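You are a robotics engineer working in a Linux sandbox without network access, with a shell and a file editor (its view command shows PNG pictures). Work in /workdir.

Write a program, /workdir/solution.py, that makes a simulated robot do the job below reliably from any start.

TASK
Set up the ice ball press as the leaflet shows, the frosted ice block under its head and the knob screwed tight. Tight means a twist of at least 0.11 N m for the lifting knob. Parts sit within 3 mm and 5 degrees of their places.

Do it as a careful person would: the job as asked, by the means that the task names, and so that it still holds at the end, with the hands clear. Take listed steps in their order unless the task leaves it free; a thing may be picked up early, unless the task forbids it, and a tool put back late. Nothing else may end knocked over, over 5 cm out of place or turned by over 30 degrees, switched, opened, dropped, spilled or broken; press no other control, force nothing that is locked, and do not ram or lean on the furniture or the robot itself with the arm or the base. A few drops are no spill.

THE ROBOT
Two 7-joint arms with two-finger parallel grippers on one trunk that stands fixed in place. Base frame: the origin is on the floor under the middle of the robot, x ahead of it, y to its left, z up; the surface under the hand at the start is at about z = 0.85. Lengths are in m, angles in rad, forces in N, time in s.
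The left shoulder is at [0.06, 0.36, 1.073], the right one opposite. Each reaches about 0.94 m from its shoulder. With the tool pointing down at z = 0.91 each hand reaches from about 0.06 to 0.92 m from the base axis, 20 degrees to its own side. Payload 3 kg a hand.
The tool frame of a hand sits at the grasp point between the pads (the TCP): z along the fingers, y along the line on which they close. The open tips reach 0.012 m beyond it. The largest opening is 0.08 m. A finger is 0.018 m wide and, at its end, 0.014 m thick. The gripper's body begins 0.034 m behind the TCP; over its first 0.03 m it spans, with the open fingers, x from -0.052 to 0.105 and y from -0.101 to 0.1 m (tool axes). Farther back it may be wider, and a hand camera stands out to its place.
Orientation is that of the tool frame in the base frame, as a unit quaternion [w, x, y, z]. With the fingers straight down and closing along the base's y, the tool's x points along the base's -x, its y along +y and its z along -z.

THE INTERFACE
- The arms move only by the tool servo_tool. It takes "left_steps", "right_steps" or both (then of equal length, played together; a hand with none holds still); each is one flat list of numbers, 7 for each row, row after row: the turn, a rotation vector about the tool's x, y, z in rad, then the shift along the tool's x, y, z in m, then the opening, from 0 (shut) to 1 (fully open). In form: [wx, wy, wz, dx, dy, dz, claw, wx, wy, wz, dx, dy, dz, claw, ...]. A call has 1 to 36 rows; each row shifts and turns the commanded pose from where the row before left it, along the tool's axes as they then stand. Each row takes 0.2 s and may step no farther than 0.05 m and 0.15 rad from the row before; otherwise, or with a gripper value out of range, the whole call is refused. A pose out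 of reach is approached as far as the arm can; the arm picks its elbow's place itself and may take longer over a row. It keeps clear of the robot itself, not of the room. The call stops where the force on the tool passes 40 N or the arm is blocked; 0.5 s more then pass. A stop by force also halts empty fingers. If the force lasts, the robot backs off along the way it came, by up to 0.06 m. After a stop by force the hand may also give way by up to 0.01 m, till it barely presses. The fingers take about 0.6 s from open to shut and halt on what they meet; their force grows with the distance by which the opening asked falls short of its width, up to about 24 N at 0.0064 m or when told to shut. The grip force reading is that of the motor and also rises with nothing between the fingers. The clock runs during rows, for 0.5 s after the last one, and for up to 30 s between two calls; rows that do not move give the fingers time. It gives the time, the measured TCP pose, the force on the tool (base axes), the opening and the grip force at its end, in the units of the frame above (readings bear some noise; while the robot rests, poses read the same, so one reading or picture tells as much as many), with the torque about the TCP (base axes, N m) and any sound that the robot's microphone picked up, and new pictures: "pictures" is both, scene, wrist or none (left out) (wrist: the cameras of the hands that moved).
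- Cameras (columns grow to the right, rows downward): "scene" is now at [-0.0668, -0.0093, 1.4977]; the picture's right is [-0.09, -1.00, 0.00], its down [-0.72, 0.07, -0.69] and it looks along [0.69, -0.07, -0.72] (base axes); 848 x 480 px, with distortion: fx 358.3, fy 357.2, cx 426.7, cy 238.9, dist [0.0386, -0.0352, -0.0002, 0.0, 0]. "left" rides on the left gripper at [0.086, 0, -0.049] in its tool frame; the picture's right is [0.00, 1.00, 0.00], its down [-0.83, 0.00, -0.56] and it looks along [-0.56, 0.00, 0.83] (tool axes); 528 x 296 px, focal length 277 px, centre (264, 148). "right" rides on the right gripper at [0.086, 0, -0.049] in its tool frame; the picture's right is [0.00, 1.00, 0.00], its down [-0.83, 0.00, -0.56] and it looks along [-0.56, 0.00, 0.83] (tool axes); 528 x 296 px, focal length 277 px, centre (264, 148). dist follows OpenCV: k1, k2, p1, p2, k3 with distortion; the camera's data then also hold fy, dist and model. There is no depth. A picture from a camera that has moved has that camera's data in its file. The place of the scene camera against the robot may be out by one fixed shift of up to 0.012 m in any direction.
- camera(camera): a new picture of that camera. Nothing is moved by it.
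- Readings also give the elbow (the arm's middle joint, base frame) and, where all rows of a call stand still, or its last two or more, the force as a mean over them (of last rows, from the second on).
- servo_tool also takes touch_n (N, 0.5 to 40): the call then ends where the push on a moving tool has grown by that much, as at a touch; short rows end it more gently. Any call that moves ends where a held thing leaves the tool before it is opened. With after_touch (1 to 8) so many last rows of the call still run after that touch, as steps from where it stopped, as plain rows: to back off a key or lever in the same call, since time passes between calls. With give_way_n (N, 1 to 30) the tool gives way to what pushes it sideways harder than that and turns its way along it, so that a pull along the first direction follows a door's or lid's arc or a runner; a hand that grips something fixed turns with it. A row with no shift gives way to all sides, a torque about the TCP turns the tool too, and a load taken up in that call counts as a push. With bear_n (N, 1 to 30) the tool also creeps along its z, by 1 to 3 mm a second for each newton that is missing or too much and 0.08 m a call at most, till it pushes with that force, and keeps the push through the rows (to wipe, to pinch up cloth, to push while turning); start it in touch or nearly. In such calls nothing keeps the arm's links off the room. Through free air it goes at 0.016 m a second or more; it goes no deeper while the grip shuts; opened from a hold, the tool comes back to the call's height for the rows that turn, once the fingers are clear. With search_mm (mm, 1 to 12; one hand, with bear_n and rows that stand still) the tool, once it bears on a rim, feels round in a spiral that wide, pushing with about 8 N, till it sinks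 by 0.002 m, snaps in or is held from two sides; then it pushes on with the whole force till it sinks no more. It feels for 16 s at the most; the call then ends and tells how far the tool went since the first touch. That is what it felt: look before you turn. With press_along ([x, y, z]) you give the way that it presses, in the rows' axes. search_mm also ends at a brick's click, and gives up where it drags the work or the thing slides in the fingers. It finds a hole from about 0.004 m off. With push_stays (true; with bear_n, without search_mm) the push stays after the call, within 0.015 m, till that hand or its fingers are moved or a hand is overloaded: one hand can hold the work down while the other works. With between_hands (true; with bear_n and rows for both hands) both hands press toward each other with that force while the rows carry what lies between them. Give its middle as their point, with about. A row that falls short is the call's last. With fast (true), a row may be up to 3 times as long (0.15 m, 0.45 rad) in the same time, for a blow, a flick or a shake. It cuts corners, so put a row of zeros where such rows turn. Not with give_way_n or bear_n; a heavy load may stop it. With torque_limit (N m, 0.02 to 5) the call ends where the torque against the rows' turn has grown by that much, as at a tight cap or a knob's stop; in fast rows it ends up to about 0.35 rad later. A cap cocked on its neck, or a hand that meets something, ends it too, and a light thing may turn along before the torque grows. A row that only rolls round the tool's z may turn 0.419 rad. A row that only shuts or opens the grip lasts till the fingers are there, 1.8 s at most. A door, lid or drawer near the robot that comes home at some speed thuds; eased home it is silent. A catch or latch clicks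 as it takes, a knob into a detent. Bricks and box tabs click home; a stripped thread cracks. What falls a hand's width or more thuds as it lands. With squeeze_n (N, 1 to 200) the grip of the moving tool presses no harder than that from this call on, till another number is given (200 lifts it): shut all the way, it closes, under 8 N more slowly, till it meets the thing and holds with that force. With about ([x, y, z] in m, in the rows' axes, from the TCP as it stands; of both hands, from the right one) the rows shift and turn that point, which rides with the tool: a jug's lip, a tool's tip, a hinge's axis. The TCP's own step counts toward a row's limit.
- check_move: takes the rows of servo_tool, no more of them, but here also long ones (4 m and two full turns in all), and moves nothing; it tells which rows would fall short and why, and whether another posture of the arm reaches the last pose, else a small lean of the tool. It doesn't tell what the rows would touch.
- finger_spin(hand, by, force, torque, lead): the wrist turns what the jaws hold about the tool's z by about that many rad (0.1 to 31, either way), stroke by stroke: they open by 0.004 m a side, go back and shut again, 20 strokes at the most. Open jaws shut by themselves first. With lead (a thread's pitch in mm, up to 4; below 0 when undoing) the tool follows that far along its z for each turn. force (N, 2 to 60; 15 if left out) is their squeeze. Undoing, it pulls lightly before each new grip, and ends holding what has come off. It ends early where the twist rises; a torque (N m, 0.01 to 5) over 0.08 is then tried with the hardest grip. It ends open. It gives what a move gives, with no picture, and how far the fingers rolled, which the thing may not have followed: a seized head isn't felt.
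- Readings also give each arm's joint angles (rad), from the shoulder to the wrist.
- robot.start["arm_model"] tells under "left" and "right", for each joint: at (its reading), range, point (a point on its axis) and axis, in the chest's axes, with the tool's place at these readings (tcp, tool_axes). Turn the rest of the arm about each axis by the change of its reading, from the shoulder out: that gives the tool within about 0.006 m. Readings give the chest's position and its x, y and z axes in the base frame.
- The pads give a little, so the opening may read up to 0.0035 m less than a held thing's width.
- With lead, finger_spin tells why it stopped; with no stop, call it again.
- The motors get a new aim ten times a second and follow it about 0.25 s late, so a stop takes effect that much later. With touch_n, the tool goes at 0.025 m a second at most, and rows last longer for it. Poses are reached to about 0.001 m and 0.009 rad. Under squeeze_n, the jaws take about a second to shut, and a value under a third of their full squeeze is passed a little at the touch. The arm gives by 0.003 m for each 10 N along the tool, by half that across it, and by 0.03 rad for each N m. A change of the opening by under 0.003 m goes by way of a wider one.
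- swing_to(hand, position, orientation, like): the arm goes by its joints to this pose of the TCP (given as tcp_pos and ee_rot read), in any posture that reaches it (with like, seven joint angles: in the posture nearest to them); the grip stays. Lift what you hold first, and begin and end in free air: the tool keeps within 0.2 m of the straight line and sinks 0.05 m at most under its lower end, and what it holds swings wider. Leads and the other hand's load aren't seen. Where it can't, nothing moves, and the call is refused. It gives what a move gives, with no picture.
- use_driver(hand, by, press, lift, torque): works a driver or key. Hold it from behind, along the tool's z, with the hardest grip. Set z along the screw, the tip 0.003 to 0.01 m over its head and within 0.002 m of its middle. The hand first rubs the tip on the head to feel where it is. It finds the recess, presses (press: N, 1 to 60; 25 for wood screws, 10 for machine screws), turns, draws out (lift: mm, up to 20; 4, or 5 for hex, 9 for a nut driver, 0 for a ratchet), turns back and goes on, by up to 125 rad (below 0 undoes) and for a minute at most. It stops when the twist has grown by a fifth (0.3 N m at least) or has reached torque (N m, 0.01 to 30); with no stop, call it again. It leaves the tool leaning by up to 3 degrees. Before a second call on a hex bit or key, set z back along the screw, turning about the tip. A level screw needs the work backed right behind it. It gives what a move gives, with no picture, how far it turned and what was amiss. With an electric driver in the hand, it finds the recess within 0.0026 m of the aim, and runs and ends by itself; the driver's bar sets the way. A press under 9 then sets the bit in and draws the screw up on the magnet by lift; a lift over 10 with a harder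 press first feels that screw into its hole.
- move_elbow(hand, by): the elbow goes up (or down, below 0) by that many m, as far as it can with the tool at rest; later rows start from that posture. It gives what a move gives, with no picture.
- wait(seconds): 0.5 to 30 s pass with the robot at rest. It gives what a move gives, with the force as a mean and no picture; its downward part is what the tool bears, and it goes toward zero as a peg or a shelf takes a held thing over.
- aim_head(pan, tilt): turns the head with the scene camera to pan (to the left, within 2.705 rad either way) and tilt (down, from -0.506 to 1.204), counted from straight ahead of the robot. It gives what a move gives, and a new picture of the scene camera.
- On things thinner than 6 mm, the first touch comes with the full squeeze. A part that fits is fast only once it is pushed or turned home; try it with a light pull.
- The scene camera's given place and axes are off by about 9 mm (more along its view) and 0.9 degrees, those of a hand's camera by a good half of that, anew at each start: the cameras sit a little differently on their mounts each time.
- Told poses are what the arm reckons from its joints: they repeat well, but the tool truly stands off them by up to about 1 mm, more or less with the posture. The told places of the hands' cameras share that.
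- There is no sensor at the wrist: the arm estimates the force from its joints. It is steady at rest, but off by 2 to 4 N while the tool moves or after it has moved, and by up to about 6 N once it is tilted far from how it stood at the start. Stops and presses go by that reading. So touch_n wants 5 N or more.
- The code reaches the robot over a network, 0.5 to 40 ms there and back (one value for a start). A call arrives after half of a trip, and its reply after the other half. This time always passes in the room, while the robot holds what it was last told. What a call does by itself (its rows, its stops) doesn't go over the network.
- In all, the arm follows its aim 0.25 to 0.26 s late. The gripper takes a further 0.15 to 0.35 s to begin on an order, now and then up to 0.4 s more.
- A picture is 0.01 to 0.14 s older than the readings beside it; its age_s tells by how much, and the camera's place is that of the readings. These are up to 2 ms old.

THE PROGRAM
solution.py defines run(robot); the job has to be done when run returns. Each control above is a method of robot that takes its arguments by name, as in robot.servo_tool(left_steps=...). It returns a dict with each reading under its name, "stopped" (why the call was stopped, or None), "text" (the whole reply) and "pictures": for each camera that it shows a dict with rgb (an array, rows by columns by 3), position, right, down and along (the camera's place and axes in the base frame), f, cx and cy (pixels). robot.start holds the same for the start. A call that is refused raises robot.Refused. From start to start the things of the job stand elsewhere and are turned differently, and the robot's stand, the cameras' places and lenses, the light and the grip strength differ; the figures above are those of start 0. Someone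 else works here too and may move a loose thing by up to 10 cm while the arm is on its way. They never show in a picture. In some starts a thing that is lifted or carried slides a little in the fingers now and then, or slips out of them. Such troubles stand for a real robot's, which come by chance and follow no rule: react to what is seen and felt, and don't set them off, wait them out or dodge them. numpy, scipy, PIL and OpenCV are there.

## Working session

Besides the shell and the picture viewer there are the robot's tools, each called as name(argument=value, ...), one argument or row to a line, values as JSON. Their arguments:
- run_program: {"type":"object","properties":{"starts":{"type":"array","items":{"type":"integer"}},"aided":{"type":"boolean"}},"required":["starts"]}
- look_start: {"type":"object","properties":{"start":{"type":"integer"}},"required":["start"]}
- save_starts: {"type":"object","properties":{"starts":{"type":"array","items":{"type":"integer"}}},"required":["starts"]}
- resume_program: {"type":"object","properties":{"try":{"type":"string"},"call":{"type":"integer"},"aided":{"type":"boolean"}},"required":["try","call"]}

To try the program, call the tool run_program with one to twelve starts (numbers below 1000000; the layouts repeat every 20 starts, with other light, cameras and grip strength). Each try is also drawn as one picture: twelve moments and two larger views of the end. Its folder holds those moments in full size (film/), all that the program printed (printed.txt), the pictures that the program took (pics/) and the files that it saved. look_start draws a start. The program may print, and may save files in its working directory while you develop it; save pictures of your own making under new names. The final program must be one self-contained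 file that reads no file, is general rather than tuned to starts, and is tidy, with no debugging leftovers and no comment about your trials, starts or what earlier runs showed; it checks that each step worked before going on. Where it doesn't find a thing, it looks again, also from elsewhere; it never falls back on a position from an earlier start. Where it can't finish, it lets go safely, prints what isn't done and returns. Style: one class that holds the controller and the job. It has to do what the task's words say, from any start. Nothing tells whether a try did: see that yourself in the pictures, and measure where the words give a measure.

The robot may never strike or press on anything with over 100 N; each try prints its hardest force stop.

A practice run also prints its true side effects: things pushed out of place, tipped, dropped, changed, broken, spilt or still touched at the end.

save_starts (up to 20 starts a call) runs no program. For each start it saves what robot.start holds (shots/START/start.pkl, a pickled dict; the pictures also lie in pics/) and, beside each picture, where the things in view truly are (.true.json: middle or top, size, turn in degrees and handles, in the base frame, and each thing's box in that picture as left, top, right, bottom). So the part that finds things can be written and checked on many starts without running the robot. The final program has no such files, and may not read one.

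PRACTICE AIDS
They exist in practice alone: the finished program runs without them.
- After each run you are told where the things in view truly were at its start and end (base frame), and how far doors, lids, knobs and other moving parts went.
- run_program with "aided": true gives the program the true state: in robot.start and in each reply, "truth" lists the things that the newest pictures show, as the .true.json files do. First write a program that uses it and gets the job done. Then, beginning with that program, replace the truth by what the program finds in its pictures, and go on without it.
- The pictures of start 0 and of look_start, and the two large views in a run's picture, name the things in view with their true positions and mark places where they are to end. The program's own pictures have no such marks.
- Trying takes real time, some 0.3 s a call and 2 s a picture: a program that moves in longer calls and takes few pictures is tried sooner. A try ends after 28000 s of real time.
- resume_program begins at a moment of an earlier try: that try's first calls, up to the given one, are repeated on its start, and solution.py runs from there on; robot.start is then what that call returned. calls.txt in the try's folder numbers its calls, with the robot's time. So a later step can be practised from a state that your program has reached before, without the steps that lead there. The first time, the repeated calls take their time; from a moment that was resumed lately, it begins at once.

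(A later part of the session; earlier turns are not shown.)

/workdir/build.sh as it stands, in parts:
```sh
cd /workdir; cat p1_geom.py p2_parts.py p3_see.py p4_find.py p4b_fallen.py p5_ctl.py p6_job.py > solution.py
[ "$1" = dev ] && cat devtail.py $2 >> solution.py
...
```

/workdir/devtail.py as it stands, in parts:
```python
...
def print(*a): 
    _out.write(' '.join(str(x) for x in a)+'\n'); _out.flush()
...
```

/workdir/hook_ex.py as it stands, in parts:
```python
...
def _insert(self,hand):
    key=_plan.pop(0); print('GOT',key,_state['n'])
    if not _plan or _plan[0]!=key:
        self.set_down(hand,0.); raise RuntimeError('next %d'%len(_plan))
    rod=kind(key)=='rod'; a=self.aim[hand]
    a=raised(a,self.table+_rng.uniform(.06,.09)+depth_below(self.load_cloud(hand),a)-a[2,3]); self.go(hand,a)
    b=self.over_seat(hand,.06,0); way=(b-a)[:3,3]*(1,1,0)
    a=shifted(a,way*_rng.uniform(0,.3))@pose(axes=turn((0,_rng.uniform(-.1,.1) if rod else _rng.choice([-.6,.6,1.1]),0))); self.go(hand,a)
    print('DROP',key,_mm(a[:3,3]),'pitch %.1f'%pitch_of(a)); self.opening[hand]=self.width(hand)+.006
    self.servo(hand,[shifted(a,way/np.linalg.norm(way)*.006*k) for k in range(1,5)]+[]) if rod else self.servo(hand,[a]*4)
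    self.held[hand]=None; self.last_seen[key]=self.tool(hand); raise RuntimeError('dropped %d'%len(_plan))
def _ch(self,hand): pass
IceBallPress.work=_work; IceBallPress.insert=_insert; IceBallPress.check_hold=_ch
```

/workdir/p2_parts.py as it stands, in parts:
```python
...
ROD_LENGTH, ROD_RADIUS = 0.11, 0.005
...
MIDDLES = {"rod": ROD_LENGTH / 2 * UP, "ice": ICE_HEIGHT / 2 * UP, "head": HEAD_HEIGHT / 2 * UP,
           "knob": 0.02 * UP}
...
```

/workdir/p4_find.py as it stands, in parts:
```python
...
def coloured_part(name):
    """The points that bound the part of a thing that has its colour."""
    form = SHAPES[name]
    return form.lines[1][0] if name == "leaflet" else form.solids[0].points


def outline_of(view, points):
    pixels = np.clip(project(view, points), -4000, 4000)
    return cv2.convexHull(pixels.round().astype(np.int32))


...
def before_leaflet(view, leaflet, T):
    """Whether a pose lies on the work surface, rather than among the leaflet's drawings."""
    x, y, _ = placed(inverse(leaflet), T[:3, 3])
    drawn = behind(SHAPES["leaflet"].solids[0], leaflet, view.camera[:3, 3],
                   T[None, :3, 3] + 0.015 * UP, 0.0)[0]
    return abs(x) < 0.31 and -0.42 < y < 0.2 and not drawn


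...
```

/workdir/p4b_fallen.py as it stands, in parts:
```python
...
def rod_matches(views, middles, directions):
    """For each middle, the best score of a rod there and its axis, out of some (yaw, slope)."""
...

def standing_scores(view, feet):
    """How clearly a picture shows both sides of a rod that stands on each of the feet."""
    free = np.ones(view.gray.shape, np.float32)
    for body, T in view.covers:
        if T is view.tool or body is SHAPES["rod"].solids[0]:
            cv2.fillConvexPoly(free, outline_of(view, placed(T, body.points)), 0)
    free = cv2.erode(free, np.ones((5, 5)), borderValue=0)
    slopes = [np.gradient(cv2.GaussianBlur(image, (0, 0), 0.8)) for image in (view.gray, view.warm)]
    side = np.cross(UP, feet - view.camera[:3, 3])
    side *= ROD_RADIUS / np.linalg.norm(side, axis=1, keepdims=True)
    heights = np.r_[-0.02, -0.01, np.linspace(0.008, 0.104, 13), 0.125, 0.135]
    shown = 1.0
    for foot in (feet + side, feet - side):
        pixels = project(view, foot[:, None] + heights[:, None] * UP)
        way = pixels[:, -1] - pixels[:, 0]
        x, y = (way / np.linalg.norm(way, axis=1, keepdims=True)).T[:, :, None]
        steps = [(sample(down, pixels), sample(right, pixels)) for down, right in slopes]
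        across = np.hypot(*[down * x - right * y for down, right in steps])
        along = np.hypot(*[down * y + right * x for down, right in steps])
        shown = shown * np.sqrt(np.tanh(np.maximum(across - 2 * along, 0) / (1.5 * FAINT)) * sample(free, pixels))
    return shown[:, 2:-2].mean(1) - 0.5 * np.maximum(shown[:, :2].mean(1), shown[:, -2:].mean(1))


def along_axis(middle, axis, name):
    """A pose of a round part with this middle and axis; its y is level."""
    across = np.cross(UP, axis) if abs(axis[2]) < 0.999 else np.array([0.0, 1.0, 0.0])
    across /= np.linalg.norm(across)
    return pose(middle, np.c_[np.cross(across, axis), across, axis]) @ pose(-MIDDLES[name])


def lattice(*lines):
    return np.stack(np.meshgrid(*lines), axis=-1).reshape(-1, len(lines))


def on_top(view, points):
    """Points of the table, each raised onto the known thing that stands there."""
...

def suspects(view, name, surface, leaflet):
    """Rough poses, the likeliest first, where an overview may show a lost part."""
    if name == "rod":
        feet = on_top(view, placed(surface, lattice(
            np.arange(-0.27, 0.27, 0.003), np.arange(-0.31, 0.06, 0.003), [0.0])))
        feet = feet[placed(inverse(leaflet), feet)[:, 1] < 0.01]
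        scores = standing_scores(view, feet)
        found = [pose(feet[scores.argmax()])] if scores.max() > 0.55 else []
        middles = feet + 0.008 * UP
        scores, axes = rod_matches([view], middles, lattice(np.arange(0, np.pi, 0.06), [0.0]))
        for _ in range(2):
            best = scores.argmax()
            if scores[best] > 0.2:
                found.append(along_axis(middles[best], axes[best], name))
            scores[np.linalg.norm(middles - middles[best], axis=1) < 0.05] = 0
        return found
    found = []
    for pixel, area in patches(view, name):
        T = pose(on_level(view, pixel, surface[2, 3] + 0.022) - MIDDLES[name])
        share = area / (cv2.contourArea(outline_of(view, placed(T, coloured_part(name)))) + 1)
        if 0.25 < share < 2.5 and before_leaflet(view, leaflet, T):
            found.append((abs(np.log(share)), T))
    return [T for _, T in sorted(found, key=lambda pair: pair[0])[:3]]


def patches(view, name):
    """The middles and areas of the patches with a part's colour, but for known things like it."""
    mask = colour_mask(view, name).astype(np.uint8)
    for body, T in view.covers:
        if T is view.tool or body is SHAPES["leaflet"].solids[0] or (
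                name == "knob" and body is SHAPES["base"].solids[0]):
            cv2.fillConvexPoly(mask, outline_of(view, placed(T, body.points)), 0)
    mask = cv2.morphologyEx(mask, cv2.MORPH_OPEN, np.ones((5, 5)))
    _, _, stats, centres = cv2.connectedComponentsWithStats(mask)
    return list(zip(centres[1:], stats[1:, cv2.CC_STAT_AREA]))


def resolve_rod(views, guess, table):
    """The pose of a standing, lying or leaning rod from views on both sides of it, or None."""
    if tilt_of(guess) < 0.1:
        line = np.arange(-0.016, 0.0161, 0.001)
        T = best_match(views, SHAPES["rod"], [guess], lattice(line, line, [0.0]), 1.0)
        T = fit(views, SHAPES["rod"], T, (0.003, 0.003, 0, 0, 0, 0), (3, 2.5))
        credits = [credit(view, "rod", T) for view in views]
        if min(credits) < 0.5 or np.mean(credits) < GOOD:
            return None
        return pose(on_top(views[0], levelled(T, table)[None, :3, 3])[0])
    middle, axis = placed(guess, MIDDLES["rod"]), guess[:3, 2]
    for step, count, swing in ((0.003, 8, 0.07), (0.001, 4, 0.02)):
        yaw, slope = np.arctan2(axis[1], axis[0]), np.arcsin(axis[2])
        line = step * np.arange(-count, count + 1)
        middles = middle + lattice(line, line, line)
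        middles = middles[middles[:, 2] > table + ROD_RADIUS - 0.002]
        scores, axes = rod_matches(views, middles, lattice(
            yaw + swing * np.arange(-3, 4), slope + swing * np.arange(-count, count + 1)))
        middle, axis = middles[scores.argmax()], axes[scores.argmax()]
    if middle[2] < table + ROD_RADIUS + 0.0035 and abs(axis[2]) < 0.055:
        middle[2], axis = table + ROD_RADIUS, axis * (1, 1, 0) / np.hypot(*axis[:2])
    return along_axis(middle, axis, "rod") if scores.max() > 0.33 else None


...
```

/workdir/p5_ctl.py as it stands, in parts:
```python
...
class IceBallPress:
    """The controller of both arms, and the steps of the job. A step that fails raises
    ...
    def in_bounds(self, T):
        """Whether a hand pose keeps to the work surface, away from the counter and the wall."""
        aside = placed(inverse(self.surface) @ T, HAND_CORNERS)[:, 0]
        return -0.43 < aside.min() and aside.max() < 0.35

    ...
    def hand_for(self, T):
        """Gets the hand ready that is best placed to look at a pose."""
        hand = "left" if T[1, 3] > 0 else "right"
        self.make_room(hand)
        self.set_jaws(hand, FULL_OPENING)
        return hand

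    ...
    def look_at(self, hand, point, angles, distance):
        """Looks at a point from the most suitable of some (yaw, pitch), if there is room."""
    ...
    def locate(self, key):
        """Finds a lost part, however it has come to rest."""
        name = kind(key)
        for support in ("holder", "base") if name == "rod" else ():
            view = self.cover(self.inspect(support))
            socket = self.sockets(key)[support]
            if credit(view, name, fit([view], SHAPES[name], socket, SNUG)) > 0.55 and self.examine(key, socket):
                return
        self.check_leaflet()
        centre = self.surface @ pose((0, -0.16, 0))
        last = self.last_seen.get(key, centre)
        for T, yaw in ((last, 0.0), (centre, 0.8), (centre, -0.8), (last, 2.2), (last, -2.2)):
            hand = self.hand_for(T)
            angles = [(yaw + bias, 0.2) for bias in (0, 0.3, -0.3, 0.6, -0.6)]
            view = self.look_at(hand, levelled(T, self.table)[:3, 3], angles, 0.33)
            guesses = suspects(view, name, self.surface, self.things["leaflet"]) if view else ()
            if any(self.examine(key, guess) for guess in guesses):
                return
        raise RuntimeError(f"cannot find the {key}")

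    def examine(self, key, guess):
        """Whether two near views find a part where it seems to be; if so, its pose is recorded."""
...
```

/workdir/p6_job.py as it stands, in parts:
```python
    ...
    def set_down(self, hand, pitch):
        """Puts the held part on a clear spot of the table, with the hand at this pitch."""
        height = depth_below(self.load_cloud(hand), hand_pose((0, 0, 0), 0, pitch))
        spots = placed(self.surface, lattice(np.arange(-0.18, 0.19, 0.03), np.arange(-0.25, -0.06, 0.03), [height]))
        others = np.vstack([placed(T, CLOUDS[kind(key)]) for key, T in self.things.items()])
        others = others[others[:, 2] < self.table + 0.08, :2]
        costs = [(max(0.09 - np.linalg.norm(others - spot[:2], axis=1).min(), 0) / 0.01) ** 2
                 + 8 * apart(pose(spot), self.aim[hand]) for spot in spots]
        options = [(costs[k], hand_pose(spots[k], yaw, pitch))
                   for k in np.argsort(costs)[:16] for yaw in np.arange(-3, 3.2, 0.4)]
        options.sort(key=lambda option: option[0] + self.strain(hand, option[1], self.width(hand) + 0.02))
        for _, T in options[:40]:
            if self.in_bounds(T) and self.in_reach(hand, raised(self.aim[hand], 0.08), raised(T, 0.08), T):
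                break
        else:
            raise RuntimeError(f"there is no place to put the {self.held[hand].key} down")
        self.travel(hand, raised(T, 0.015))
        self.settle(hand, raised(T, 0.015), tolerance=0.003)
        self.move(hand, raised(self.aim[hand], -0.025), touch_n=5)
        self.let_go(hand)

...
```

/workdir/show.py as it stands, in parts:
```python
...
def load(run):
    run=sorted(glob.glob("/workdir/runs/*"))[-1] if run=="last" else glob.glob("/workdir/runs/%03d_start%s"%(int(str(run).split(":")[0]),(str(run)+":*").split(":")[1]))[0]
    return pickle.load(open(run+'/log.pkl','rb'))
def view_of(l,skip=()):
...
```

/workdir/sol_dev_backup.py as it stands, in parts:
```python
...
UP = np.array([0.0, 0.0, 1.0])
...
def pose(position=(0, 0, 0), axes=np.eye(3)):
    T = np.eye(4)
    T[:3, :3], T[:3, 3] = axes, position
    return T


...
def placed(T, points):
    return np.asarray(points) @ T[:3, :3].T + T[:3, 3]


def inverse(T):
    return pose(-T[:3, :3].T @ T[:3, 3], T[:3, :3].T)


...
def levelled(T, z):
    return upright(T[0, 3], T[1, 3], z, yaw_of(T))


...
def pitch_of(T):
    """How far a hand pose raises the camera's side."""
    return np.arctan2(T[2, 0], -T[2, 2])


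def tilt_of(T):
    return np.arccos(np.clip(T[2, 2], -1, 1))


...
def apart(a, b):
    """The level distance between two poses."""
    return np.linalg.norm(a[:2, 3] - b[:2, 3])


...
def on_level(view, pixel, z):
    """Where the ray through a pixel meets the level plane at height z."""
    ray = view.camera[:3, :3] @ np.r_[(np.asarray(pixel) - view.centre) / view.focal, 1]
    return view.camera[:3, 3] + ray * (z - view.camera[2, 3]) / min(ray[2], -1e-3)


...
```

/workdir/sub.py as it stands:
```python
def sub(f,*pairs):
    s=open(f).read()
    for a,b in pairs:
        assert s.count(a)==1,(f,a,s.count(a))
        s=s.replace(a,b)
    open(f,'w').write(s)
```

run_program(
  starts=[28,29,30],
  aided=true,
)

```text
start 28: the program ran to its end; ended at 837 s after 610 calls; force stops 0; side effects: press rod0 on the floor; picture: runs/029_start28/film.png
truly, at the start (base frame, m): ice press base middle [0.567, 0.002, 0.878], turned -177.0 degrees; guide rod middle [0.466, 0.221, 0.913], turned -92.0 degrees; guide rod middle [0.526, 0.218, 0.913], turned -92.0 degrees; frosted ice block middle [0.494, 0.143, 0.872], turned -50.0 degrees; press head middle [0.409, 0.007, 0.876], turned 127.0 degrees; lifting knob middle [0.511, -0.109, 0.865], turned 26.0 degrees; kettle lid middle [0.709, -0.415, 1.125], turned to -0.0 degrees (shut 0.0, open 82.0); rod holder middle [0.496, 0.219, 0.865], turned -92.0 degrees; leaflet middle [0.796, 0.06, 0.983], turned -90.0 degrees; kettle middle [0.708, -0.443, 1.024], turned -90.0 degrees; mug middle [0.448, -0.35, 0.957], turned -120.0 degrees; kettle base middle [0.708, -0.412, 0.921], turned -90.0 degrees; kettle switch middle [0.611, -0.467, 0.948], turned to 0.0 degrees (shut 0.0, open 14.0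)
truly, at the end (base frame, m): ice press base middle [0.567, 0.002, 0.878], turned -177.0 degrees; guide rod middle [0.526, 0.219, 0.913], turned -94.0 degrees; frosted ice block middle [0.496, 0.141, 0.872], turned -50.0 degrees; press head middle [0.409, 0.007, 0.876], turned 127.0 degrees; lifting knob middle [0.511, -0.109, 0.865], turned 26.0 degrees; mug middle [0.448, -0.35, 0.957], turned -120.0 degrees; kettle lid middle [0.709, -0.415, 1.125], turned to -0.0 degrees (shut 0.0, open 82.0); rod holder middle [0.496, 0.222, 0.865], turned -94.0 degrees; kettle switch middle [0.611, -0.467, 0.948], turned to 0.0 degrees (shut 0.0, open 14.0); kettle middle [0.708, -0.443, 1.024], turned -90.0 degrees; mug middle [0.488, -0.65, 0.957], turned -70.0 degrees; kettle base middle [0.708, -0.412, 0.921], turned -90.0 degrees
truly, parts that move: kettle lid turns from 0 (shut) to 82 (open) degrees: -0 at the start, -0 to -0 on the way, -0 at the end; kettle switch turns from 0 (shut) to 14 (open) degrees: 0 at the start, 0 to 0 on the way, 0 at the end

start 29: the program ran to its end; ended at 931 s after 709 calls; force stops 0; side effects: none; picture: runs/029_start29/film.png
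truly, at the start (base frame, m): ice press base middle [0.516, 0.06, 0.878], turned 83.0 degrees; guide rod middle [0.437, 0.225, 0.913], turned -75.0 degrees; guide rod middle [0.495, 0.241, 0.913], turned -75.0 degrees; frosted ice block middle [0.398, 0.046, 0.872], turned -107.0 degrees; press head middle [0.507, -0.116, 0.876], turned -57.0 degrees; lifting knob middle [0.404, -0.066, 0.865], turned 169.0 degrees; rod holder middle [0.466, 0.233, 0.865], turned -75.0 degrees; leaflet middle [0.715, 0.027, 0.983], turned -91.0 degrees; kettle lid middle [0.659, -0.465, 1.125], turned to -0.0 degrees (shut 0.0, open 82.0); mug middle [0.398, -0.4, 0.957], turned -120.0 degrees; kettle middle [0.658, -0.493, 1.024], turned -90.0 degrees; kettle base middle [0.658, -0.462, 0.921], turned -90.0 degrees
truly, at the end (base frame, m): ice press base middle [0.516, 0.06, 0.878], turned 83.0 degrees; guide rod middle [0.369, 0.154, 0.905], turned -27.0 degrees; guide rod middle [0.495, 0.241, 0.913], turned -75.0 degrees; frosted ice block middle [0.393, -0.002, 0.872], turned -96.0 degrees; press head middle [0.507, -0.116, 0.876], turned -57.0 degrees; lifting knob middle [0.404, -0.066, 0.865], turned 169.0 degrees; mug middle [0.398, -0.4, 0.957], turned -120.0 degrees; rod holder middle [0.466, 0.233, 0.865], turned -75.0 degrees; leaflet middle [0.715, 0.027, 0.983], turned -91.0 degrees; kettle switch middle [0.562, -0.517, 0.948], turned to 0.0 degrees (shut 0.0, open 14.0); kettle middle [0.658, -0.493, 1.024], turned -90.0 degrees; kettle base middle [0.658, -0.462, 0.921], turned -90.0 degrees; mug middle [0.438, -0.7, 0.957], turned -70.0 degrees
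truly, parts that move: kettle lid turns from 0 (shut) to 82 (open) degrees: -0 at the start, -0 to -0 on the way, -0 at the end; kettle switch turns from 0 (shut) to 14 (open) degrees: 0 at the start, 0 to 0 on the way, 0 at the end; under counter fridge door turns from 0 (shut) to 112 (open) degrees: 0 at the start, 0 to 0 on the way, 0 at the end

start 30: the program ran to its end; ended at 762 s after 541 calls; force stops 0; side effects: none; picture: runs/029_start30/film.png
truly, at the start (base frame, m): ice press base middle [0.65, 0.071, 0.878], turned -6.0 degrees; guide rod middle [0.58, 0.294, 0.913], turned -94.0 degrees; guide rod middle [0.64, 0.29, 0.913], turned -94.0 degrees; frosted ice block middle [0.592, -0.134, 0.872], turned 75.0 degrees; press head middle [0.71, -0.093, 0.876], turned 0.0 degrees; lifting knob middle [0.581, -0.048, 0.865], turned 75.0 degrees; rod holder middle [0.61, 0.292, 0.865], turned -94.0 degrees; mug middle [0.548, -0.35, 0.957], turned -120.0 degrees; kettle lid middle [0.809, -0.415, 1.125], turned to -0.0 degrees (shut 0.0, open 82.0)
truly, at the end (base frame, m): ice press base middle [0.65, 0.071, 0.878], turned -6.0 degrees; guide rod middle [0.58, 0.295, 0.913], turned -94.0 degrees; guide rod middle [0.532, 0.173, 0.855], turned 102.0 degrees; frosted ice block middle [0.592, -0.134, 0.872], turned 75.0 degrees; press head middle [0.71, -0.093, 0.876], turned 0.0 degrees; lifting knob middle [0.581, -0.048, 0.865], turned 75.0 degrees; mug middle [0.548, -0.35, 0.957], turned -120.0 degrees; rod holder middle [0.61, 0.293, 0.865], turned -94.0 degrees; kettle switch middle [0.712, -0.467, 0.948], turned to 0.0 degrees (shut 0.0, open 14.0); mug middle [0.588, -0.65, 0.957], turned -70.0 degrees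; kettle lid middle [0.809, -0.415, 1.125], turned to -0.0 degrees (shut 0.0, open 82.0)
truly, parts that move: kettle lid turns from 0 (shut) to 82 (open) degrees: -0 at the start, -0 to -0 on the way, -0 at the end; kettle switch turns from 0 (shut) to 14 (open) degrees: 0 at the start, 0 to 0 on the way, 0 at the end; under counter fridge door turns from 0 (shut) to 112 (open) degrees: 0 at the start, 0 to 0 on the way, 0 at the end
```

```bash
cd /workdir && cat > ex.sh <<'E'
# ex.sh RUN [start]: compact log of an exercise run
for d in runs/$1_start${2:-*}; do echo "== $d"; grep -E "^(GOT|DROP|Trouble|set down|Not done)|examine|Error|force on" $d/dev.txt | grep -v "Trouble: dropped" | sed -E 's/, \(\[[^)]*0\.913\], 0\)//; s/\(\[[^)]*0\.913\], 0\), //; s/ elbow.*//; s/\.[0-9](,|\])/\1/g; s/examine rod guess//; s/truth/T/' | awk '/-> False/{n++; last=$0; next} {if(n){print "  x" n, last; n=0} print}' | cut -c1-130; done
E
sh ex.sh 029
```

```text
== runs/029_start28
GOT rod 1 56
DROP rod 1 [482, 161, 1016] pitch 0.0
  x9 #40  [401, 198, 857] -> False T [([0.286, 0.036, 0.005], 90)]
Trouble: cannot find the rod 1
  x7 #63  [398, 126, 857] -> False T [([0.286, 0.036, 0.005], 90)]
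Trouble: cannot find the rod 1
  x7 #86  [401, 207, 857] -> False T [([0.286, 0.036, 0.005], 90)]
Trouble: cannot find the rod 1
  x9 #113  [398, 123, 857] -> False T [([0.286, 0.036, 0.005], 90)]
Trouble: cannot find the rod 1
Not done: the rod 1 is not in place; the rod 2 is not in place; the ice is not in place; the head is not in place; the knob is not
== runs/029_start29
GOT rod 1 58
DROP rod 1 [459, 166, 1024] pitch -0.0
  x9 #38  [350, -118, 858] -> False T [([0.461, 0.161, 0.905], 0)]
#41  [448, 168, 905] -> err [-0, -0, 0] 0.0 tilt 0.0/0 T [([0.461, 0.161, 0.905], 0)]
GOT rod 1 225
DROP rod 1 [465, 149, 1005] pitch -0.1
  x1 #50  [346, -7, 905] -> False T [([0.413, 0.134, 0.855], 90)]
#52  [412, 132, 858] -> err [0, -0, 0] 0.0 tilt 90.0/90 T [([0.413, 0.134, 0.855], 90)]
set down left pitch 1.63 yaw -3.00 [371, 154, 1007]
GOT rod 1 306
DROP rod 1 [389, 145, 1030] pitch 0.0
  x1 #61  [475, 143, 905] -> False T [([0.384, 0.041, 0.855], 90)]
#63  [371, 49, 858] -> err [-0, 0, 0] 0.0 tilt 90.0/90 T [([0.384, 0.041, 0.855], 90)]
set down left pitch 1.42 yaw -2.19 [370, 153, 1023]
GOT rod 1 394
DROP rod 1 [405, 131, 1006] pitch -0.1
  x1 #72  [475, 143, 905] -> False T [([0.324, 0.105, 0.853], 86)]
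#74  [318, 104, 858] -> err [2, 0, 2] 0.0 tilt 85.4/86 T [([0.324, 0.105, 0.853], 86)]
set down left pitch 0.03 yaw -1.40 [370, 154, 935]
  x1 #80  [420, 258, 905] -> False T [([0.372, 0.15, 0.855], 90)]
#82  [370, 148, 858] -> err [-1, 0, 0] 0.0 tilt 90.0/90 T [([0.372, 0.15, 0.855], 90)]
set down left pitch 1.53 yaw -3.00 [369, 154, 992]
GOT rod 1 543
DROP rod 1 [387, 145, 1010] pitch -0.0
  x8 #107  [351, -73, 858] -> False T [([0.396, 0.14, 0.905], 180)]
#110  [382, 145, 905] -> err [0, -0, 0] 0.0 tilt 0.0/180 T [([0.396, 0.14, 0.905], 180)]
GOT rod 1 694
set down left pitch 0.00 yaw -0.19 [370, 153, 1014]
Trouble: next 0
== runs/029_start30
Trouble: the left hand did not get through (stopped in row 3 (left hand): the held thing left the tool; the commanded pose is now 
set down left pitch 0.00 yaw -0.20 [713, 197, 1005]
#17  [640, 289, 913] -> err [-0, -0, 0] 0.0 tilt 0.0/0 T [([0.58, 0.294, 0.913], 0)]
GOT rod 1 87
DROP rod 1 [642, 279, 1030] pitch 0.1
  x1 #26  [644, 240, 905] -> False T [([0.687, 0.226, 0.855], 90)]
#28  [653, 241, 858] -> err [-5, 1, 2] 0.0 tilt 93.4/90 T [([0.687, 0.226, 0.855], 90)]
set down left pitch 0.11 yaw -1.80 [684, 196, 935]
#34  [683, 195, 858] -> err [-1, -2, 0] 0.0 tilt 90.0/90 T [([0.685, 0.199, 0.855], 90)]
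set down left pitch 1.42 yaw -2.60 [533, 184, 971]
GOT rod 1 217
DROP rod 1 [571, 162, 1022] pitch -0.0
#43  [593, 152, 905] -> err [-0, -0, 0] 0.0 tilt 0.0/180 T [([0.579, 0.156, 0.905], 180)]
GOT rod 1 269
Trouble: the left hand did not get through (stopped in row 1 (left hand): the held thing left the tool; the commanded pose is now 
set down left pitch 0.00 yaw -0.20 [713, 197, 1004]
#52  [576, 142, 905] -> err [-0, -0, 0] 0.0 tilt 0.0/180 T [([0.578, 0.156, 0.905], 180)]
Trouble: the left hand did not get through (stopped in row 3 (left hand): the held thing left the tool; the commanded pose is now 
set down left pitch 0.00 yaw 0.20 [534, 184, 1004]
#61  [607, 207, 858] -> err [-0, -1, -0] 0.0 tilt 95.2/90 T [([0.612, 0.21, 0.855], 90)]
set down left pitch 0.14 yaw -1.00 [534, 184, 935]
#67  [520, 201, 858] -> err [0, -2, 0] 0.0 tilt 90.0/90 T [([0.524, 0, 0.855], 90)]
Trouble: there is no place to put the rod 1 down
set down right pitch -0.15 yaw 0.20 [534, 183, 934]
#74  [539, 184, 858] -> err [-0, -0, 0] 0.0 tilt 90.0/90 T [([0.538, 0.184, 0.855], 90)]
Trouble: the left hand did not get through (stopped in row 1 (left hand): the held thing left the tool; the commanded pose is now 
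set down left pitch -0.05 yaw 0.20 [534, 184, 942]
Not done: the rod 1 is not in place; the rod 2 is not in place; the ice is not in place; the head is not in place; the knob is not
```

```bash
cd /workdir
cat > t25.py <<'E'
exec(open('show.py').read().split("if __name__")[0])
def truth_rod(l):
    known=[placed(T,MIDDLES['rod']) for k,T in l['things'].items() if k.startswith('rod')]
    c=[t for t in l['truth'] if 'guide' in t['name'] and all(np.linalg.norm(m-t['centre'])>.01 for m in known)]
    return c[0] if c else None
def episodes():
    for run in ('29:29','29:30','26:2','23:8','25:2','25:11','23:7','23:13'):
        L=load(run); eps={}
        for i,l in enumerate(L):
            if l['hand']!='scene' and not l['tag'] and not l['held'] and 'things' in l and i+1<len(L) and 'guess' in L[i+1] and abs(pitch_of(l['tool'])-.2)<.03:
                t=truth_rod(l)
                if t and t['centre'][2]>.8: eps.setdefault(tuple(np.round(t['centre'],2)),[]).append((i,l,t))
        for e in eps.values(): yield run,e
if __name__=='__main__':
  for run,e in episodes():
    t=e[0][2]
    if 10<t['tilt']<170: continue
    S=[]
    for i,l,_ in e[:5]:
        v=view_of(l); leaf=levelled(e[0][1]['things']['leaflet'],.8503)
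        feet=on_top(v,placed(leaf,lattice(np.arange(-0.27,0.27,0.003),np.arange(-0.31,0.01,0.003),[0.0])))
        S.append((standing_scores(v,feet),rod_matches([v],feet+MIDDLES['rod'],[(0,np.pi/2)])[0]))
    d=np.linalg.norm(feet[:,:2]-t['centre'][:2],axis=1); S=np.array(S)
    f=lambda s:'%.2f/%.2f'%(s[d<.006].max(),s[d>.025].max())
    print(run,t['centre'],'edge',[f(s) for s in S[:,0]],'streak',[f(s) for s in S[:,1]])
    for nm,w in (('edge',(1,0)),('streak',(0,1)),('both',(1,.5))):
        C=np.tensordot(S,w,(1,0)); print('    ',nm,[f(np.sort(C[:n],0)[-2]) for n in range(2,len(S)+1)])
E
python3 t25.py
```

```text
29:29 [0.461, 0.161, 0.905] edge ['0.23/0.71', '0.41/0.75', '0.28/0.80', '0.66/0.46'] streak ['0.28/0.16', '0.38/0.33', '0.44/0.25', '0.49/0.31']
     edge ['0.21/0.40', '0.25/0.63', '0.28/0.63']
     streak ['0.28/0.07', '0.38/0.07', '0.41/0.07']
     both ['0.31/0.42', '0.46/0.59', '0.46/0.59']
29:29 [0.396, 0.14, 0.905] edge ['0.25/0.81', '0.20/0.80', '0.21/0.67', '0.47/0.33'] streak ['0.31/0.25', '0.33/0.30', '0.35/0.37', '0.35/0.22']
     edge ['0.12/0.17', '0.16/0.48', '0.25/0.48']
     streak ['0.31/0.17', '0.33/0.30', '0.33/0.30']
     both ['0.21/0.16', '0.30/0.48', '0.36/0.48']
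29:30 [0.579, 0.156, 0.905] edge ['0.41/0.61', '0.32/0.59'] streak ['0.26/0.20', '0.21/0.23']
     edge ['0.08/0.21']
     streak ['0.19/0.11']
     both ['0.11/0.20']
26:2 [0.596, 0.121, 0.961] edge ['0.61/0.61', '0.07/0.47', '0.55/0.59', '0.58/0.59', '0.37/0.54'] streak ['0.19/0.27', '0.21/0.27', '0.22/0.31', '0.21/0.24', '0.26/0.25']
     edge ['0.05/0.25', '0.12/0.34', '0.54/0.34', '0.54/0.35']
     streak ['0.19/0.09', '0.19/0.17', '0.19/0.17', '0.19/0.17']
     both ['0.14/0.22', '0.19/0.33', '0.59/0.33', '0.59/0.33']
25:11 [0.525, 0.064, 0.905] edge ['0.71/0.51'] streak ['0.59/0.14']
     edge []
     streak []
     both []
25:11 [0.376, -0.129, 0.905] edge ['0.90/0.58'] streak ['0.37/0.09']
     edge []
     streak []
     both []
```

```bash
cd /workdir && cat > t26.py <<'E'
__name__='x'
exec(open('t25.py').read())
for run,e in episodes():
    t=e[0][2]
    if not 10<t['tilt']<170: continue
    S=[]
    for i,l,_ in e[:4]:
        v=view_of(l); leaf=levelled(e[0][1]['things']['leaflet'],.8503)
        feet=on_top(v,placed(leaf,lattice(np.arange(-0.27,0.27,0.003),np.arange(-0.31,0.01,0.003),[0.0])))
        S.append(rod_matches([v],feet+.006*UP,lattice(np.arange(0,np.pi,.06),[0.]))[0])
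    d=np.linalg.norm(feet[:,:2]-t['centre'][:2],axis=1); S=np.array(S)
    f=lambda s:'%.2f/%.2f'%(s[d<.015].max(),s[d>.05].max())
    print(run,t['centre'],t['tilt'],[f(s) for s in S],'2nd',[f(np.sort(S[:n],0)[-2]) for n in range(2,len(S)+1)])
print()
for run in ('29:29','29:30','26:2','23:8','25:2','25:11'):
    L=load(run)
    for i,l in enumerate(L[:-1]):
        if 'guess' in l and 'guess' in L[i+1] and np.allclose(l['guess'],L[i+1]['guess']) and tilt_of(l['guess'])>.1:
            t=truth_rod(l)
            if not t or np.linalg.norm(placed(l['guess'],MIDDLES['rod'])-t['centre'])>.045: continue
            vs=[view_of(x) for x in L[i:i+2]]; T=resolve_rod(vs,l['guess'],.8503)
            if T is None: print(run,i,None); continue
            m,a=placed(T,MIDDLES['rod']),T[:3,2]; yaw=np.arctan2(a[1],a[0])
            s=rod_matches(vs,m[None],[(yaw,np.arcsin(a[2]))])[0][0]
            ln=np.arange(-.012,.0121,.001); M=(m*(1,1,0))+lattice(ln,ln,[.8553]); sf,af=rod_matches(vs,M,lattice(yaw+.02*np.arange(-5,6),[0.]))
            ax=lambda e:np.round([e@a*1000,e@np.cross(UP,a)*1000,e[2]*1000],1)
            print(run,i,t['tilt'],'est %.1f'%np.degrees(tilt_of(T)),ax(m-t['centre']),'%.2f flat %.2f'%(s,sf.max()),ax(M[sf.argmax()]-t['centre']),'pitch',[round(float(pitch_of(v.tool)),1) for v in vs])
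E
python3 t26.py
```

```text
29:29 [0.413, 0.134, 0.855] 90 ['0.67/0.30'] 2nd []
29:29 [0.384, 0.041, 0.855] 90 ['0.34/0.24'] 2nd []
29:29 [0.324, 0.105, 0.853] 86 ['0.61/0.22'] 2nd []
29:29 [0.372, 0.15, 0.855] 90 ['0.74/0.30'] 2nd []
29:30 [0.687, 0.226, 0.855] 90 ['0.43/0.28'] 2nd []
29:30 [0.685, 0.199, 0.855] 90 ['0.46/0.30'] 2nd []
29:30 [0.612, 0.21, 0.855] 90 ['0.52/0.26'] 2nd []
29:30 [0.524, 0.2, 0.855] 90 ['0.73/0.34'] 2nd []
29:30 [0.538, 0.184, 0.855] 90 ['0.47/0.28'] 2nd []
26:2 [0.689, 0.047, 0.855] 90 ['0.56/0.40', '0.63/0.30', '0.61/0.27', '0.67/0.33'] 2nd ['0.56/0.27', '0.61/0.27', '0.63/0.30']
23:8 [0.671, 0.112, 0.855] 90 ['0.64/0.30'] 2nd []
23:8 [0.63, 0.24, 0.855] 90 ['0.65/0.34'] 2nd []
23:8 [0.545, 0.289, 0.855] 90 ['0.46/0.40'] 2nd []
25:2 [0.542, 0.21, 0.855] 90 ['0.71/0.38'] 2nd []

29:29 51 90 est 90.0 [-0.2 -0.4  0.3] 0.73 flat 0.73 [-1.5 -0.9  0.3] pitch [0.1, 0.7]
29:29 62 90 est 90.0 [0.4 0.  0.3] 0.48 flat 0.48 [2.6 0.4 0.3] pitch [0.1, 0.7]
29:29 73 86 est 85.4 [ 2.7 -0.3  2.2] 0.71 flat 0.70 [ 2.7 -0.3  2.3] pitch [0.1, 0.7]
29:29 81 90 est 90.0 [0.6 1.6 0.3] 0.70 flat 0.72 [0.4 0.7 0.3] pitch [0.1, 0.7]
29:30 27 90 est 93.4 [5.6 1.8 2.5] 0.57 flat 0.62 [-0.5  0.7  0.3] pitch [0.1, 0.4]
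29:30 33 90 est 90.0 [-2.9  0.8  0.3] 0.60 flat 0.60 [-2.9  0.8  0.3] pitch [0.1, 0.4]
29:30 60 90 est 95.2 [-1.3  0.1 -1.5] 0.60 flat 0.56 [-1.8  1.   0.3] pitch [0.1, 0.7]
29:30 66 90 est 90.0 [-2.7  0.9  0.3] 0.61 flat 0.62 [3.2 0.8 0.3] pitch [0.1, 0.4]
29:30 73 90 est 90.0 [-0.1 -0.3  0.3] 0.78 flat 0.78 [-0.1 -0.3  0.3] pitch [0.0, 0.7]
26:2 70 90 est 90.0 [-0.2  4.   0.3] 0.60 flat 0.61 [1.8 3.9 0.3] pitch [0.0, 0.4]
26:2 77 90 est 86.0 [ 0.7  1.9 -0.7] 0.67 flat 0.66 [-0.2  2.   0.3] pitch [0.1, 0.4]
26:2 82 90 est 90.0 [0.8 2.9 0.3] 0.66 flat 0.66 [0.8 2.9 0.3] pitch [0.1, 0.4]
26:2 87 90 est 90.0 [0.8 3.  0.3] 0.64 flat 0.64 [0.8 3.  0.3] pitch [0.0, 0.4]
26:2 92 90 est 90.0 [1.8 2.9 0.3] 0.66 flat 0.66 [2.8 2.9 0.3] pitch [0.0, 0.4]
23:8 24 90 est 90.0 [2.8 1.4 0.3] 0.58 flat 0.58 [1.9 1.8 0.3] pitch [0.0, 0.4]
23:8 30 90 est 90.0 [1.7 0.4 0.3] 0.72 flat 0.72 [1.7 0.4 0.3] pitch [0.1, 0.4]
23:8 35 90 est 90.0 [ 1.4 -0.2  0.3] 0.74 flat 0.74 [ 1.4 -0.2  0.3] pitch [0.1, 0.4]
25:2 16 90 est 90.0 [0.8 2.3 0.3] 0.55 flat 0.55 [-0.1  2.   0.3] pitch [0.0, 0.1]
```

```bash
cd /workdir && python3 - <<'E'
from sub import sub
s=open('p4b_fallen.py').read()
a=s.index("def standing_scores"); b=s.index("def along_axis(")
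s=s[:a]+s[b:]
a=s.index("def suspects("); b=s.index("def patches(")
s=s[:a]+'''def rod_suspects(views, surface, leaflet):
    """Rough poses of a lost rod: standing, where two overviews agree, or lying, as any shows it."""
    feet = placed(surface, lattice(np.arange(-0.27, 0.27, 0.003), np.arange(-0.31, 0.06, 0.003), [0.0]))
    feet = on_top(views[0], feet[placed(inverse(leaflet), feet)[:, 1] < 0.01])
    scores = np.sort([rod_matches([view], feet + MIDDLES["rod"], [(0, np.pi / 2)])[0] for view in views], axis=0)
    scores = scores[-2:].min(0)
    found = [(scores.max() + 0.25, pose(feet[scores.argmax()]))] if scores.max() > 0.14 else []
    middles = feet + 0.006 * UP
    for view in views[-2:]:
        scores, axes = rod_matches([view], middles, lattice(np.arange(0, np.pi, 0.06), [0.0]))
        best = scores.argmax()
        if scores[best] > 0.25:
            found.append((scores[best], along_axis(middles[best], axes[best], "rod")))
    return found


def part_suspects(views, name, surface, leaflet):
    """Rough poses of a lost part, at patches of its colour that have about its size."""
    found = []
    for view in views[-2:]:
        for pixel, area in patches(view, name):
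            T = pose(on_level(view, pixel, surface[2, 3] + 0.022) - MIDDLES[name])
            share = area / (cv2.contourArea(outline_of(view, placed(T, coloured_part(name)))) + 1)
            if 0.25 < share < 2.5 and before_leaflet(view, leaflet, T):
                found.append((-abs(np.log(share)), T))
    return [(score + sum(apart(T, other) < 0.025 for _, other in found), T) for score, T in found]


def suspects(views, name, surface, leaflet):
    """Where overviews may show a lost part, the likeliest places first."""
    found = rod_suspects(views, surface, leaflet) if name == "rod" else part_suspects(views, name, surface, leaflet)
    return [T for _, T in sorted(found, key=lambda pair: -pair[0])[:4]]


'''+s[b:]
open('p4b_fallen.py','w').write(s)
sub('p4b_fallen.py',
('''    if middle[2] < table + ROD_RADIUS + 0.0035 and abs(axis[2]) < 0.055:
        middle[2], axis = table + ROD_RADIUS, axis * (1, 1, 0) / np.hypot(*axis[:2])
''','''    middles = middle * (1, 1, 0) + lattice(2 * line, 2 * line, [table + ROD_RADIUS])
    flat, axes = rod_matches(views, middles, lattice(yaw + swing * np.arange(-5, 6), [0.0]))
    if flat.max() > 0.9 * scores.max():
        middle, axis = middles[flat.argmax()], axes[flat.argmax()]
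'''),
("lattice(2 * line, 2 * line, [table + ROD_RADIUS])","lattice(*[np.arange(-0.008, 0.0081, 0.001)] * 2, [table + ROD_RADIUS])"))
s=open('p5_ctl.py').read()
a=s.index("        for T, yaw in ((last, 0.0)"); b=s.index('        raise RuntimeError(f"cannot find the {key}")')
s=s[:a]+'''        views, tried = [], []
        for pair in (((last, 0.0), (centre, 0.8)), ((centre, -0.8), (last, 2.2)), ((last, -2.2), (centre, 0.0))):
            for T, yaw in pair:
                angles = [(yaw + bias, 0.2) for bias in (0, 0.3, -0.3, 0.6, -0.6)]
                view = self.look_at(self.hand_for(T), levelled(T, self.table)[:3, 3], angles, 0.33)
                views += [view] if view else []
            for guess in suspects(views, name, self.surface, self.things["leaflet"]) if views else ():
                if not any(np.linalg.norm(placed(guess, MIDDLES[name]) - other) < 0.012 for other in tried):
                    tried.append(placed(guess, MIDDLES[name]))
                    if self.examine(key, guess):
                        return
'''+s[b:]
open('p5_ctl.py','w').write(s)
sub('p6_job.py',("np.argsort(costs)[:16] for yaw","np.argsort(costs)[:20] for yaw"),
("for _, T in options[:40]:\n            if self.in_bounds(T) and self.in_reach","for _, T in [option for option in options if self.in_bounds(option[1])][:120]:\n            if self.in_reach"))
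sub('hook_ex.py',("def _ch(self,hand): pass\n",""),("; IceBallPress.check_hold=_ch",""),
("    print('DROP',key,","    self.held[hand]=None; print('DROP',key,"))
E
sed "s/PLAN/['knob']*4+['head']*3+['ice']*3/" hook_ex.py > h.py; sh build.sh dev h.py
```

```text
(no output)
```

run_program(
  starts=[31,32,33],
  aided=true,
)

```text
start 31: the program ran to its end; ended at 247 s after 256 calls; force stops 0; side effects: none; picture: runs/030_start31/film.png
truly, at the start (base frame, m): ice press base middle [0.488, -0.034, 0.878], turned -77.0 degrees; guide rod middle [0.526, 0.152, 0.913], turned -83.0 degrees; guide rod middle [0.586, 0.159, 0.913], turned -83.0 degrees; frosted ice block middle [0.409, 0.134, 0.872], turned -153.0 degrees; press head middle [0.547, -0.241, 0.876], turned -147.0 degrees; lifting knob middle [0.424, -0.208, 0.865], turned 127.0 degrees; kettle lid middle [0.659, -0.565, 1.125], turned to -0.0 degrees (shut 0.0, open 82.0); mug middle [0.398, -0.5, 0.957], turned -120.0 degrees; kettle middle [0.658, -0.593, 1.024], turned -90.0 degrees; kettle base middle [0.658, -0.562, 0.921], turned -90.0 degrees; leaflet middle [0.731, -0.104, 0.983], turned -87.0 degrees; rod holder middle [0.556, 0.155, 0.865], turned -83.0 degrees; kettle switch middle [0.561, -0.617, 0.948], turned to 0.0 degrees (shut 0.0, open 14.0)
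truly, at the end (base frame, m): ice press base middle [0.488, -0.034, 0.878], turned -77.0 degrees; guide rod middle [0.526, 0.152, 0.913], turned -83.0 degrees; guide rod middle [0.586, 0.159, 0.913], turned -83.0 degrees; frosted ice block middle [0.409, 0.134, 0.872], turned -153.0 degrees; press head middle [0.546, -0.242, 0.876], turned -147.0 degrees; lifting knob middle [0.375, 0.057, 0.868], turned -79.0 degrees; mug middle [0.398, -0.5, 0.957], turned -120.0 degrees; rod holder middle [0.556, 0.155, 0.865], turned -83.0 degrees; kettle switch middle [0.561, -0.617, 0.948], turned to 0.0 degrees (shut 0.0, open 14.0); kettle middle [0.658, -0.593, 1.024], turned -90.0 degrees; kettle base middle [0.658, -0.562, 0.921], turned -90.0 degrees
truly, parts that move: kettle lid turns from 0 (shut) to 82 (open) degrees: -0 at the start, -0 to -0 on the way, -0 at the end; kettle switch turns from 0 (shut) to 14 (open) degrees: 0 at the start, 0 to 0 on the way, 0 at the end

start 32: the program ran to its end; ended at 798 s after 541 calls; force stops 0; side effects: press knob on the floor; picture: runs/030_start32/film.png
truly, at the start (base frame, m): ice press base middle [0.581, 0.027, 0.878], turned -137.0 degrees; guide rod middle [0.557, 0.199, 0.913], turned -101.0 degrees; guide rod middle [0.616, 0.187, 0.913], turned -101.0 degrees; frosted ice block middle [0.423, 0.182, 0.872], turned 169.0 degrees; press head middle [0.609, -0.185, 0.876], turned 41.0 degrees; lifting knob middle [0.485, -0.223, 0.865], turned -179.0 degrees; rod holder middle [0.587, 0.193, 0.865], turned -101.0 degrees; kettle lid middle [0.709, -0.515, 1.125], turned to -0.0 degrees (shut 0.0, open 82.0); mug middle [0.448, -0.45, 0.957], turned -120.0 degrees; leaflet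 middle [0.799, -0.02, 0.983], turned -90.0 degrees; kettle middle [0.708, -0.543, 1.024], turned -90.0 degrees; kettle base middle [0.708, -0.512, 0.921], turned -90.0 degrees; kettle switch middle [0.612, -0.567, 0.948], turned to 0.0 degrees (shut 0.0, open 14.0)
truly, at the end (base frame, m): ice press base middle [0.581, 0.027, 0.878], turned -137.0 degrees; guide rod middle [0.557, 0.199, 0.913], turned -101.0 degrees; guide rod middle [0.616, 0.187, 0.913], turned -101.0 degrees; frosted ice block middle [0.423, 0.182, 0.872], turned 169.0 degrees; press head middle [0.609, -0.185, 0.876], turned 41.0 degrees; mug middle [0.448, -0.45, 0.957], turned -120.0 degrees; kettle lid middle [0.709, -0.515, 1.125], turned to -0.0 degrees (shut 0.0, open 82.0); rod holder middle [0.587, 0.193, 0.865], turned -101.0 degrees; kettle switch middle [0.612, -0.567, 0.948], turned to 0.0 degrees (shut 0.0, open 14.0); kettle middle [0.708, -0.543, 1.024], turned -90.0 degrees
truly, parts that move: kettle lid turns from 0 (shut) to 82 (open) degrees: -0 at the start, -0 to -0 on the way, -0 at the end; kettle switch turns from 0 (shut) to 14 (open) degrees: 0 at the start, 0 to 0 on the way, 0 at the end

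start 33: the program ran to its end; ended at 517 s after 353 calls; force stops 0; side effects: press knob on the floor; picture: runs/030_start33/film.png
truly, at the start (base frame, m): ice press base middle [0.46, 0.016, 0.878], turned 177.0 degrees; guide rod middle [0.482, 0.142, 0.913], turned -74.0 degrees; guide rod middle [0.54, 0.158, 0.913], turned -74.0 degrees; frosted ice block middle [0.423, 0.238, 0.872], turned 57.0 degrees; press head middle [0.56, -0.123, 0.876], turned -96.0 degrees; lifting knob middle [0.451, -0.115, 0.865], turned 93.0 degrees; rod holder middle [0.511, 0.15, 0.865], turned -74.0 degrees; mug middle [0.398, -0.4, 0.957], turned -120.0 degrees; kettle lid middle [0.659, -0.465, 1.125], turned to -0.0 degrees (shut 0.0, open 82.0); leaflet middle [0.723, 0.076, 0.983], turned -88.0 degrees; kettle middle [0.658, -0.493, 1.024], turned -90.0 degrees; kettle switch middle [0.562, -0.517, 0.948], turned to 0.0 degrees (shut 0.0, open 14.0); kettle base middle [0.658, -0.462, 0.921], turned -90.0 degrees
truly, at the end (base frame, m): ice press base middle [0.46, 0.016, 0.878], turned 177.0 degrees; guide rod middle [0.482, 0.142, 0.913], turned -74.0 degrees; guide rod middle [0.54, 0.158, 0.913], turned -74.0 degrees; frosted ice block middle [0.423, 0.238, 0.872], turned 57.0 degrees; press head middle [0.56, -0.123, 0.876], turned -96.0 degrees; mug middle [0.398, -0.4, 0.957], turned -120.0 degrees; kettle switch middle [0.562, -0.517, 0.948], turned to 0.0 degrees (shut 0.0, open 14.0); kettle middle [0.658, -0.493, 1.024], turned -90.0 degrees; rod holder middle [0.511, 0.15, 0.865], turned -74.0 degrees; kettle base middle [0.658, -0.462, 0.921], turned -90.0 degrees; mug middle [0.438, -0.7, 0.957], turned -70.0 degrees
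truly, parts that move: kettle lid turns from 0 (shut) to 82 (open) degrees: -0 at the start, -0 to -0 on the way, -0 at the end; kettle switch turns from 0 (shut) to 14 (open) degrees: 0 at the start, 0 to 0 on the way, 0 at the end
```

```bash
cd /workdir && sed -i 's/s\/examine rod guess\/\//s\/examine [a-z]* guess\/\//' ex.sh && sh ex.sh 030 | grep -v "cannot find"
```

```text
== runs/030_start31
GOT knob 57
DROP knob [449, -215, 950] pitch 1.1
#20  [561, -170, 873] -> err [0, 0, 1] -13.3 tilt 179.7/180 T [([0.572, -0.166, 0.865], 180)]
set down right pitch 0.25 yaw 0.20 [391, -213, 935]
#25  [381, -209, 873] -> err [1, 0, 0] -13.3 tilt 179.0/180 T [([0.383, -0.215, 0.865], 180)]
set down left pitch 0.98 yaw -3.00 [376, 56, 946]
Trouble: the left hand did not get through (stopped in row 20 (left hand): the arm was blocked (forearm on something outside); the
Trouble: the left hand did not get through (stopped in row 6 (left hand): the arm was blocked (forearm on something outside); the 
Trouble: the left hand did not get through (stopped in row 5 (left hand): the arm was blocked (forearm on something outside); the 
Trouble: the left hand did not get through (stopped in row 4 (left hand): the arm was blocked (forearm on something outside); the 
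Trouble: the left hand did not get through (stopped in row 3 (left hand): the arm was blocked (forearm on something outside); the 
Not done: the rod 1 is not in place; the rod 2 is not in place; the ice is not in place; the head is not in place; the knob is not
== runs/030_start32
GOT knob 56
DROP knob [538, -255, 947] pitch 1.1
  x8 #37  [545, 248, 872] -> False T [([0.381, -0.306, 0.015], 180)]
  x7 #58  [398, 144, 872] -> False T [([0.381, -0.306, 0.015], 180)]
  x7 #79  [545, 248, 872] -> False T [([0.381, -0.306, 0.015], 180)]
  x7 #100  [547, 246, 872] -> False T [([0.381, -0.306, 0.015], 180)]
Not done: the rod 1 is not in place; the rod 2 is not in place; the ice is not in place; the head is not in place; the knob is not
== runs/030_start33
GOT knob 51
DROP knob [472, -116, 943] pitch 1.1
#19  [520, -61, 872] -> err [0, -0, -0] -14.8 tilt 2.0/1 T [([0.517, -0.057, 0.865], 1)]
GOT knob 102
DROP knob [520, -63, 965] pitch 0.6
  x7 #43  [580, -68, 872] -> False T [([0.881, -0.258, 0.018], 95)]
  x4 #57  [287, 53, 872] -> False T [([0.881, -0.258, 0.018], 95)]
#61  [589, -91, 872] -> err [-314, 171, 748] -14.0 tilt 85.8/95 T [([0.881, -0.258, 0.018], 95)]
Trouble: cannot get at the knob
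Trouble: cannot get at the knob
Trouble: cannot get at the knob
Trouble: cannot get at the knob
Not done: the rod 1 is not in place; the rod 2 is not in place; the ice is not in place; the head is not in place; the knob is not
```

```bash
cd /workdir; tail -n 22 runs/030_start31/dev.txt | cut -c1-200 | grep -v "^Trouble" | head -14; tail -n 24 runs/030_start31/calls.txt | cut -c1-130 | head -12; ls runs/030_start31/film | tail -4
```

```text
#13 r sight knob True 0.93 err [-0.2, -0.5, 1.0] 14.2 tilt 0.0/0
GOT knob 57
DROP knob [449.3, -215.7, 950.3] pitch 1.1
#15 r sight base True 0.98 err [0.1, -0.7, 1.0] -0.2 tilt 0.0/0
#16 r sight leaflet True 1.00 err [1.8, 0.4, 1.0] 0.2 tilt 0.0/0
#20 examine knob guess [561.6, -170.5, 873.0] -> err [0.1, 0.1, 1.8] -13.3 tilt 179.7/180 truth [([0.572, -0.166, 0.865], 180)]
set down right pitch 0.25 yaw 0.20 [391.0, -213.1, 935.6] elbow [0.067, -0.3299, 1.398]
#21 r sight leaflet True 1.00 err [1.8, 0.3, 1.0] 0.2 tilt 0.0/0
#25 examine knob guess [381.9, -209.3, 873.0] -> err [1.1, 0.4, 0.6] -13.3 tilt 179.0/180 truth [([0.383, -0.215, 0.865], 180)]
set down left pitch 0.98 yaw -3.00 [376.6, 56.5, 946.7] elbow [0.1301, 0.3551, 1.3919]
  [244 servo_tool t=231.3] ['the left forearm leant on something, up to 25 N', 'stopped in row 20 (left hand): the arm was blocked (forearm on something outside); the commanded pose is now the measure
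  [247 servo_tool t=236.4] ['the left forearm leant on something, up to 49 N', 'stopped in row 6 (left hand): the arm was blocked (forearm on something outside); the commanded pose is now the measured
  [250 servo_tool t=239.8] ['the left forearm leant on something, up to 25 N', 'stopped in row 5 (left hand): the arm was blocked (forearm on something outside); the commanded pose is now the measured
  [253 servo_tool t=243.9] ['the left forearm leant on something, up to 54 N', 'stopped in row 4 (left hand): the arm was blocked (forearm on something outside); the commanded pose is now the measured
233 207.4 s check_move
234 207.4 s check_move
235 208.8 s servo_tool
236 216.5 s servo_tool
237 218.7 s servo_tool
238 219.8 s servo_tool
239 220.6 s servo_tool
240 222.4 s servo_tool
241 223.7 s servo_tool
242 224.9 s servo_tool
243 226.0 s servo_tool
244 231.3 s servo_tool
08_156s.png
09_183s.png
10_217s.png
11_247s.png
```

```bash
cd /workdir && python3 - <<'E'
import cv2
im=cv2.imread('runs/030_start31/film.png'); cv2.imwrite('v/a.png',im[400:990,:])
E
```

```text
(no output)
```

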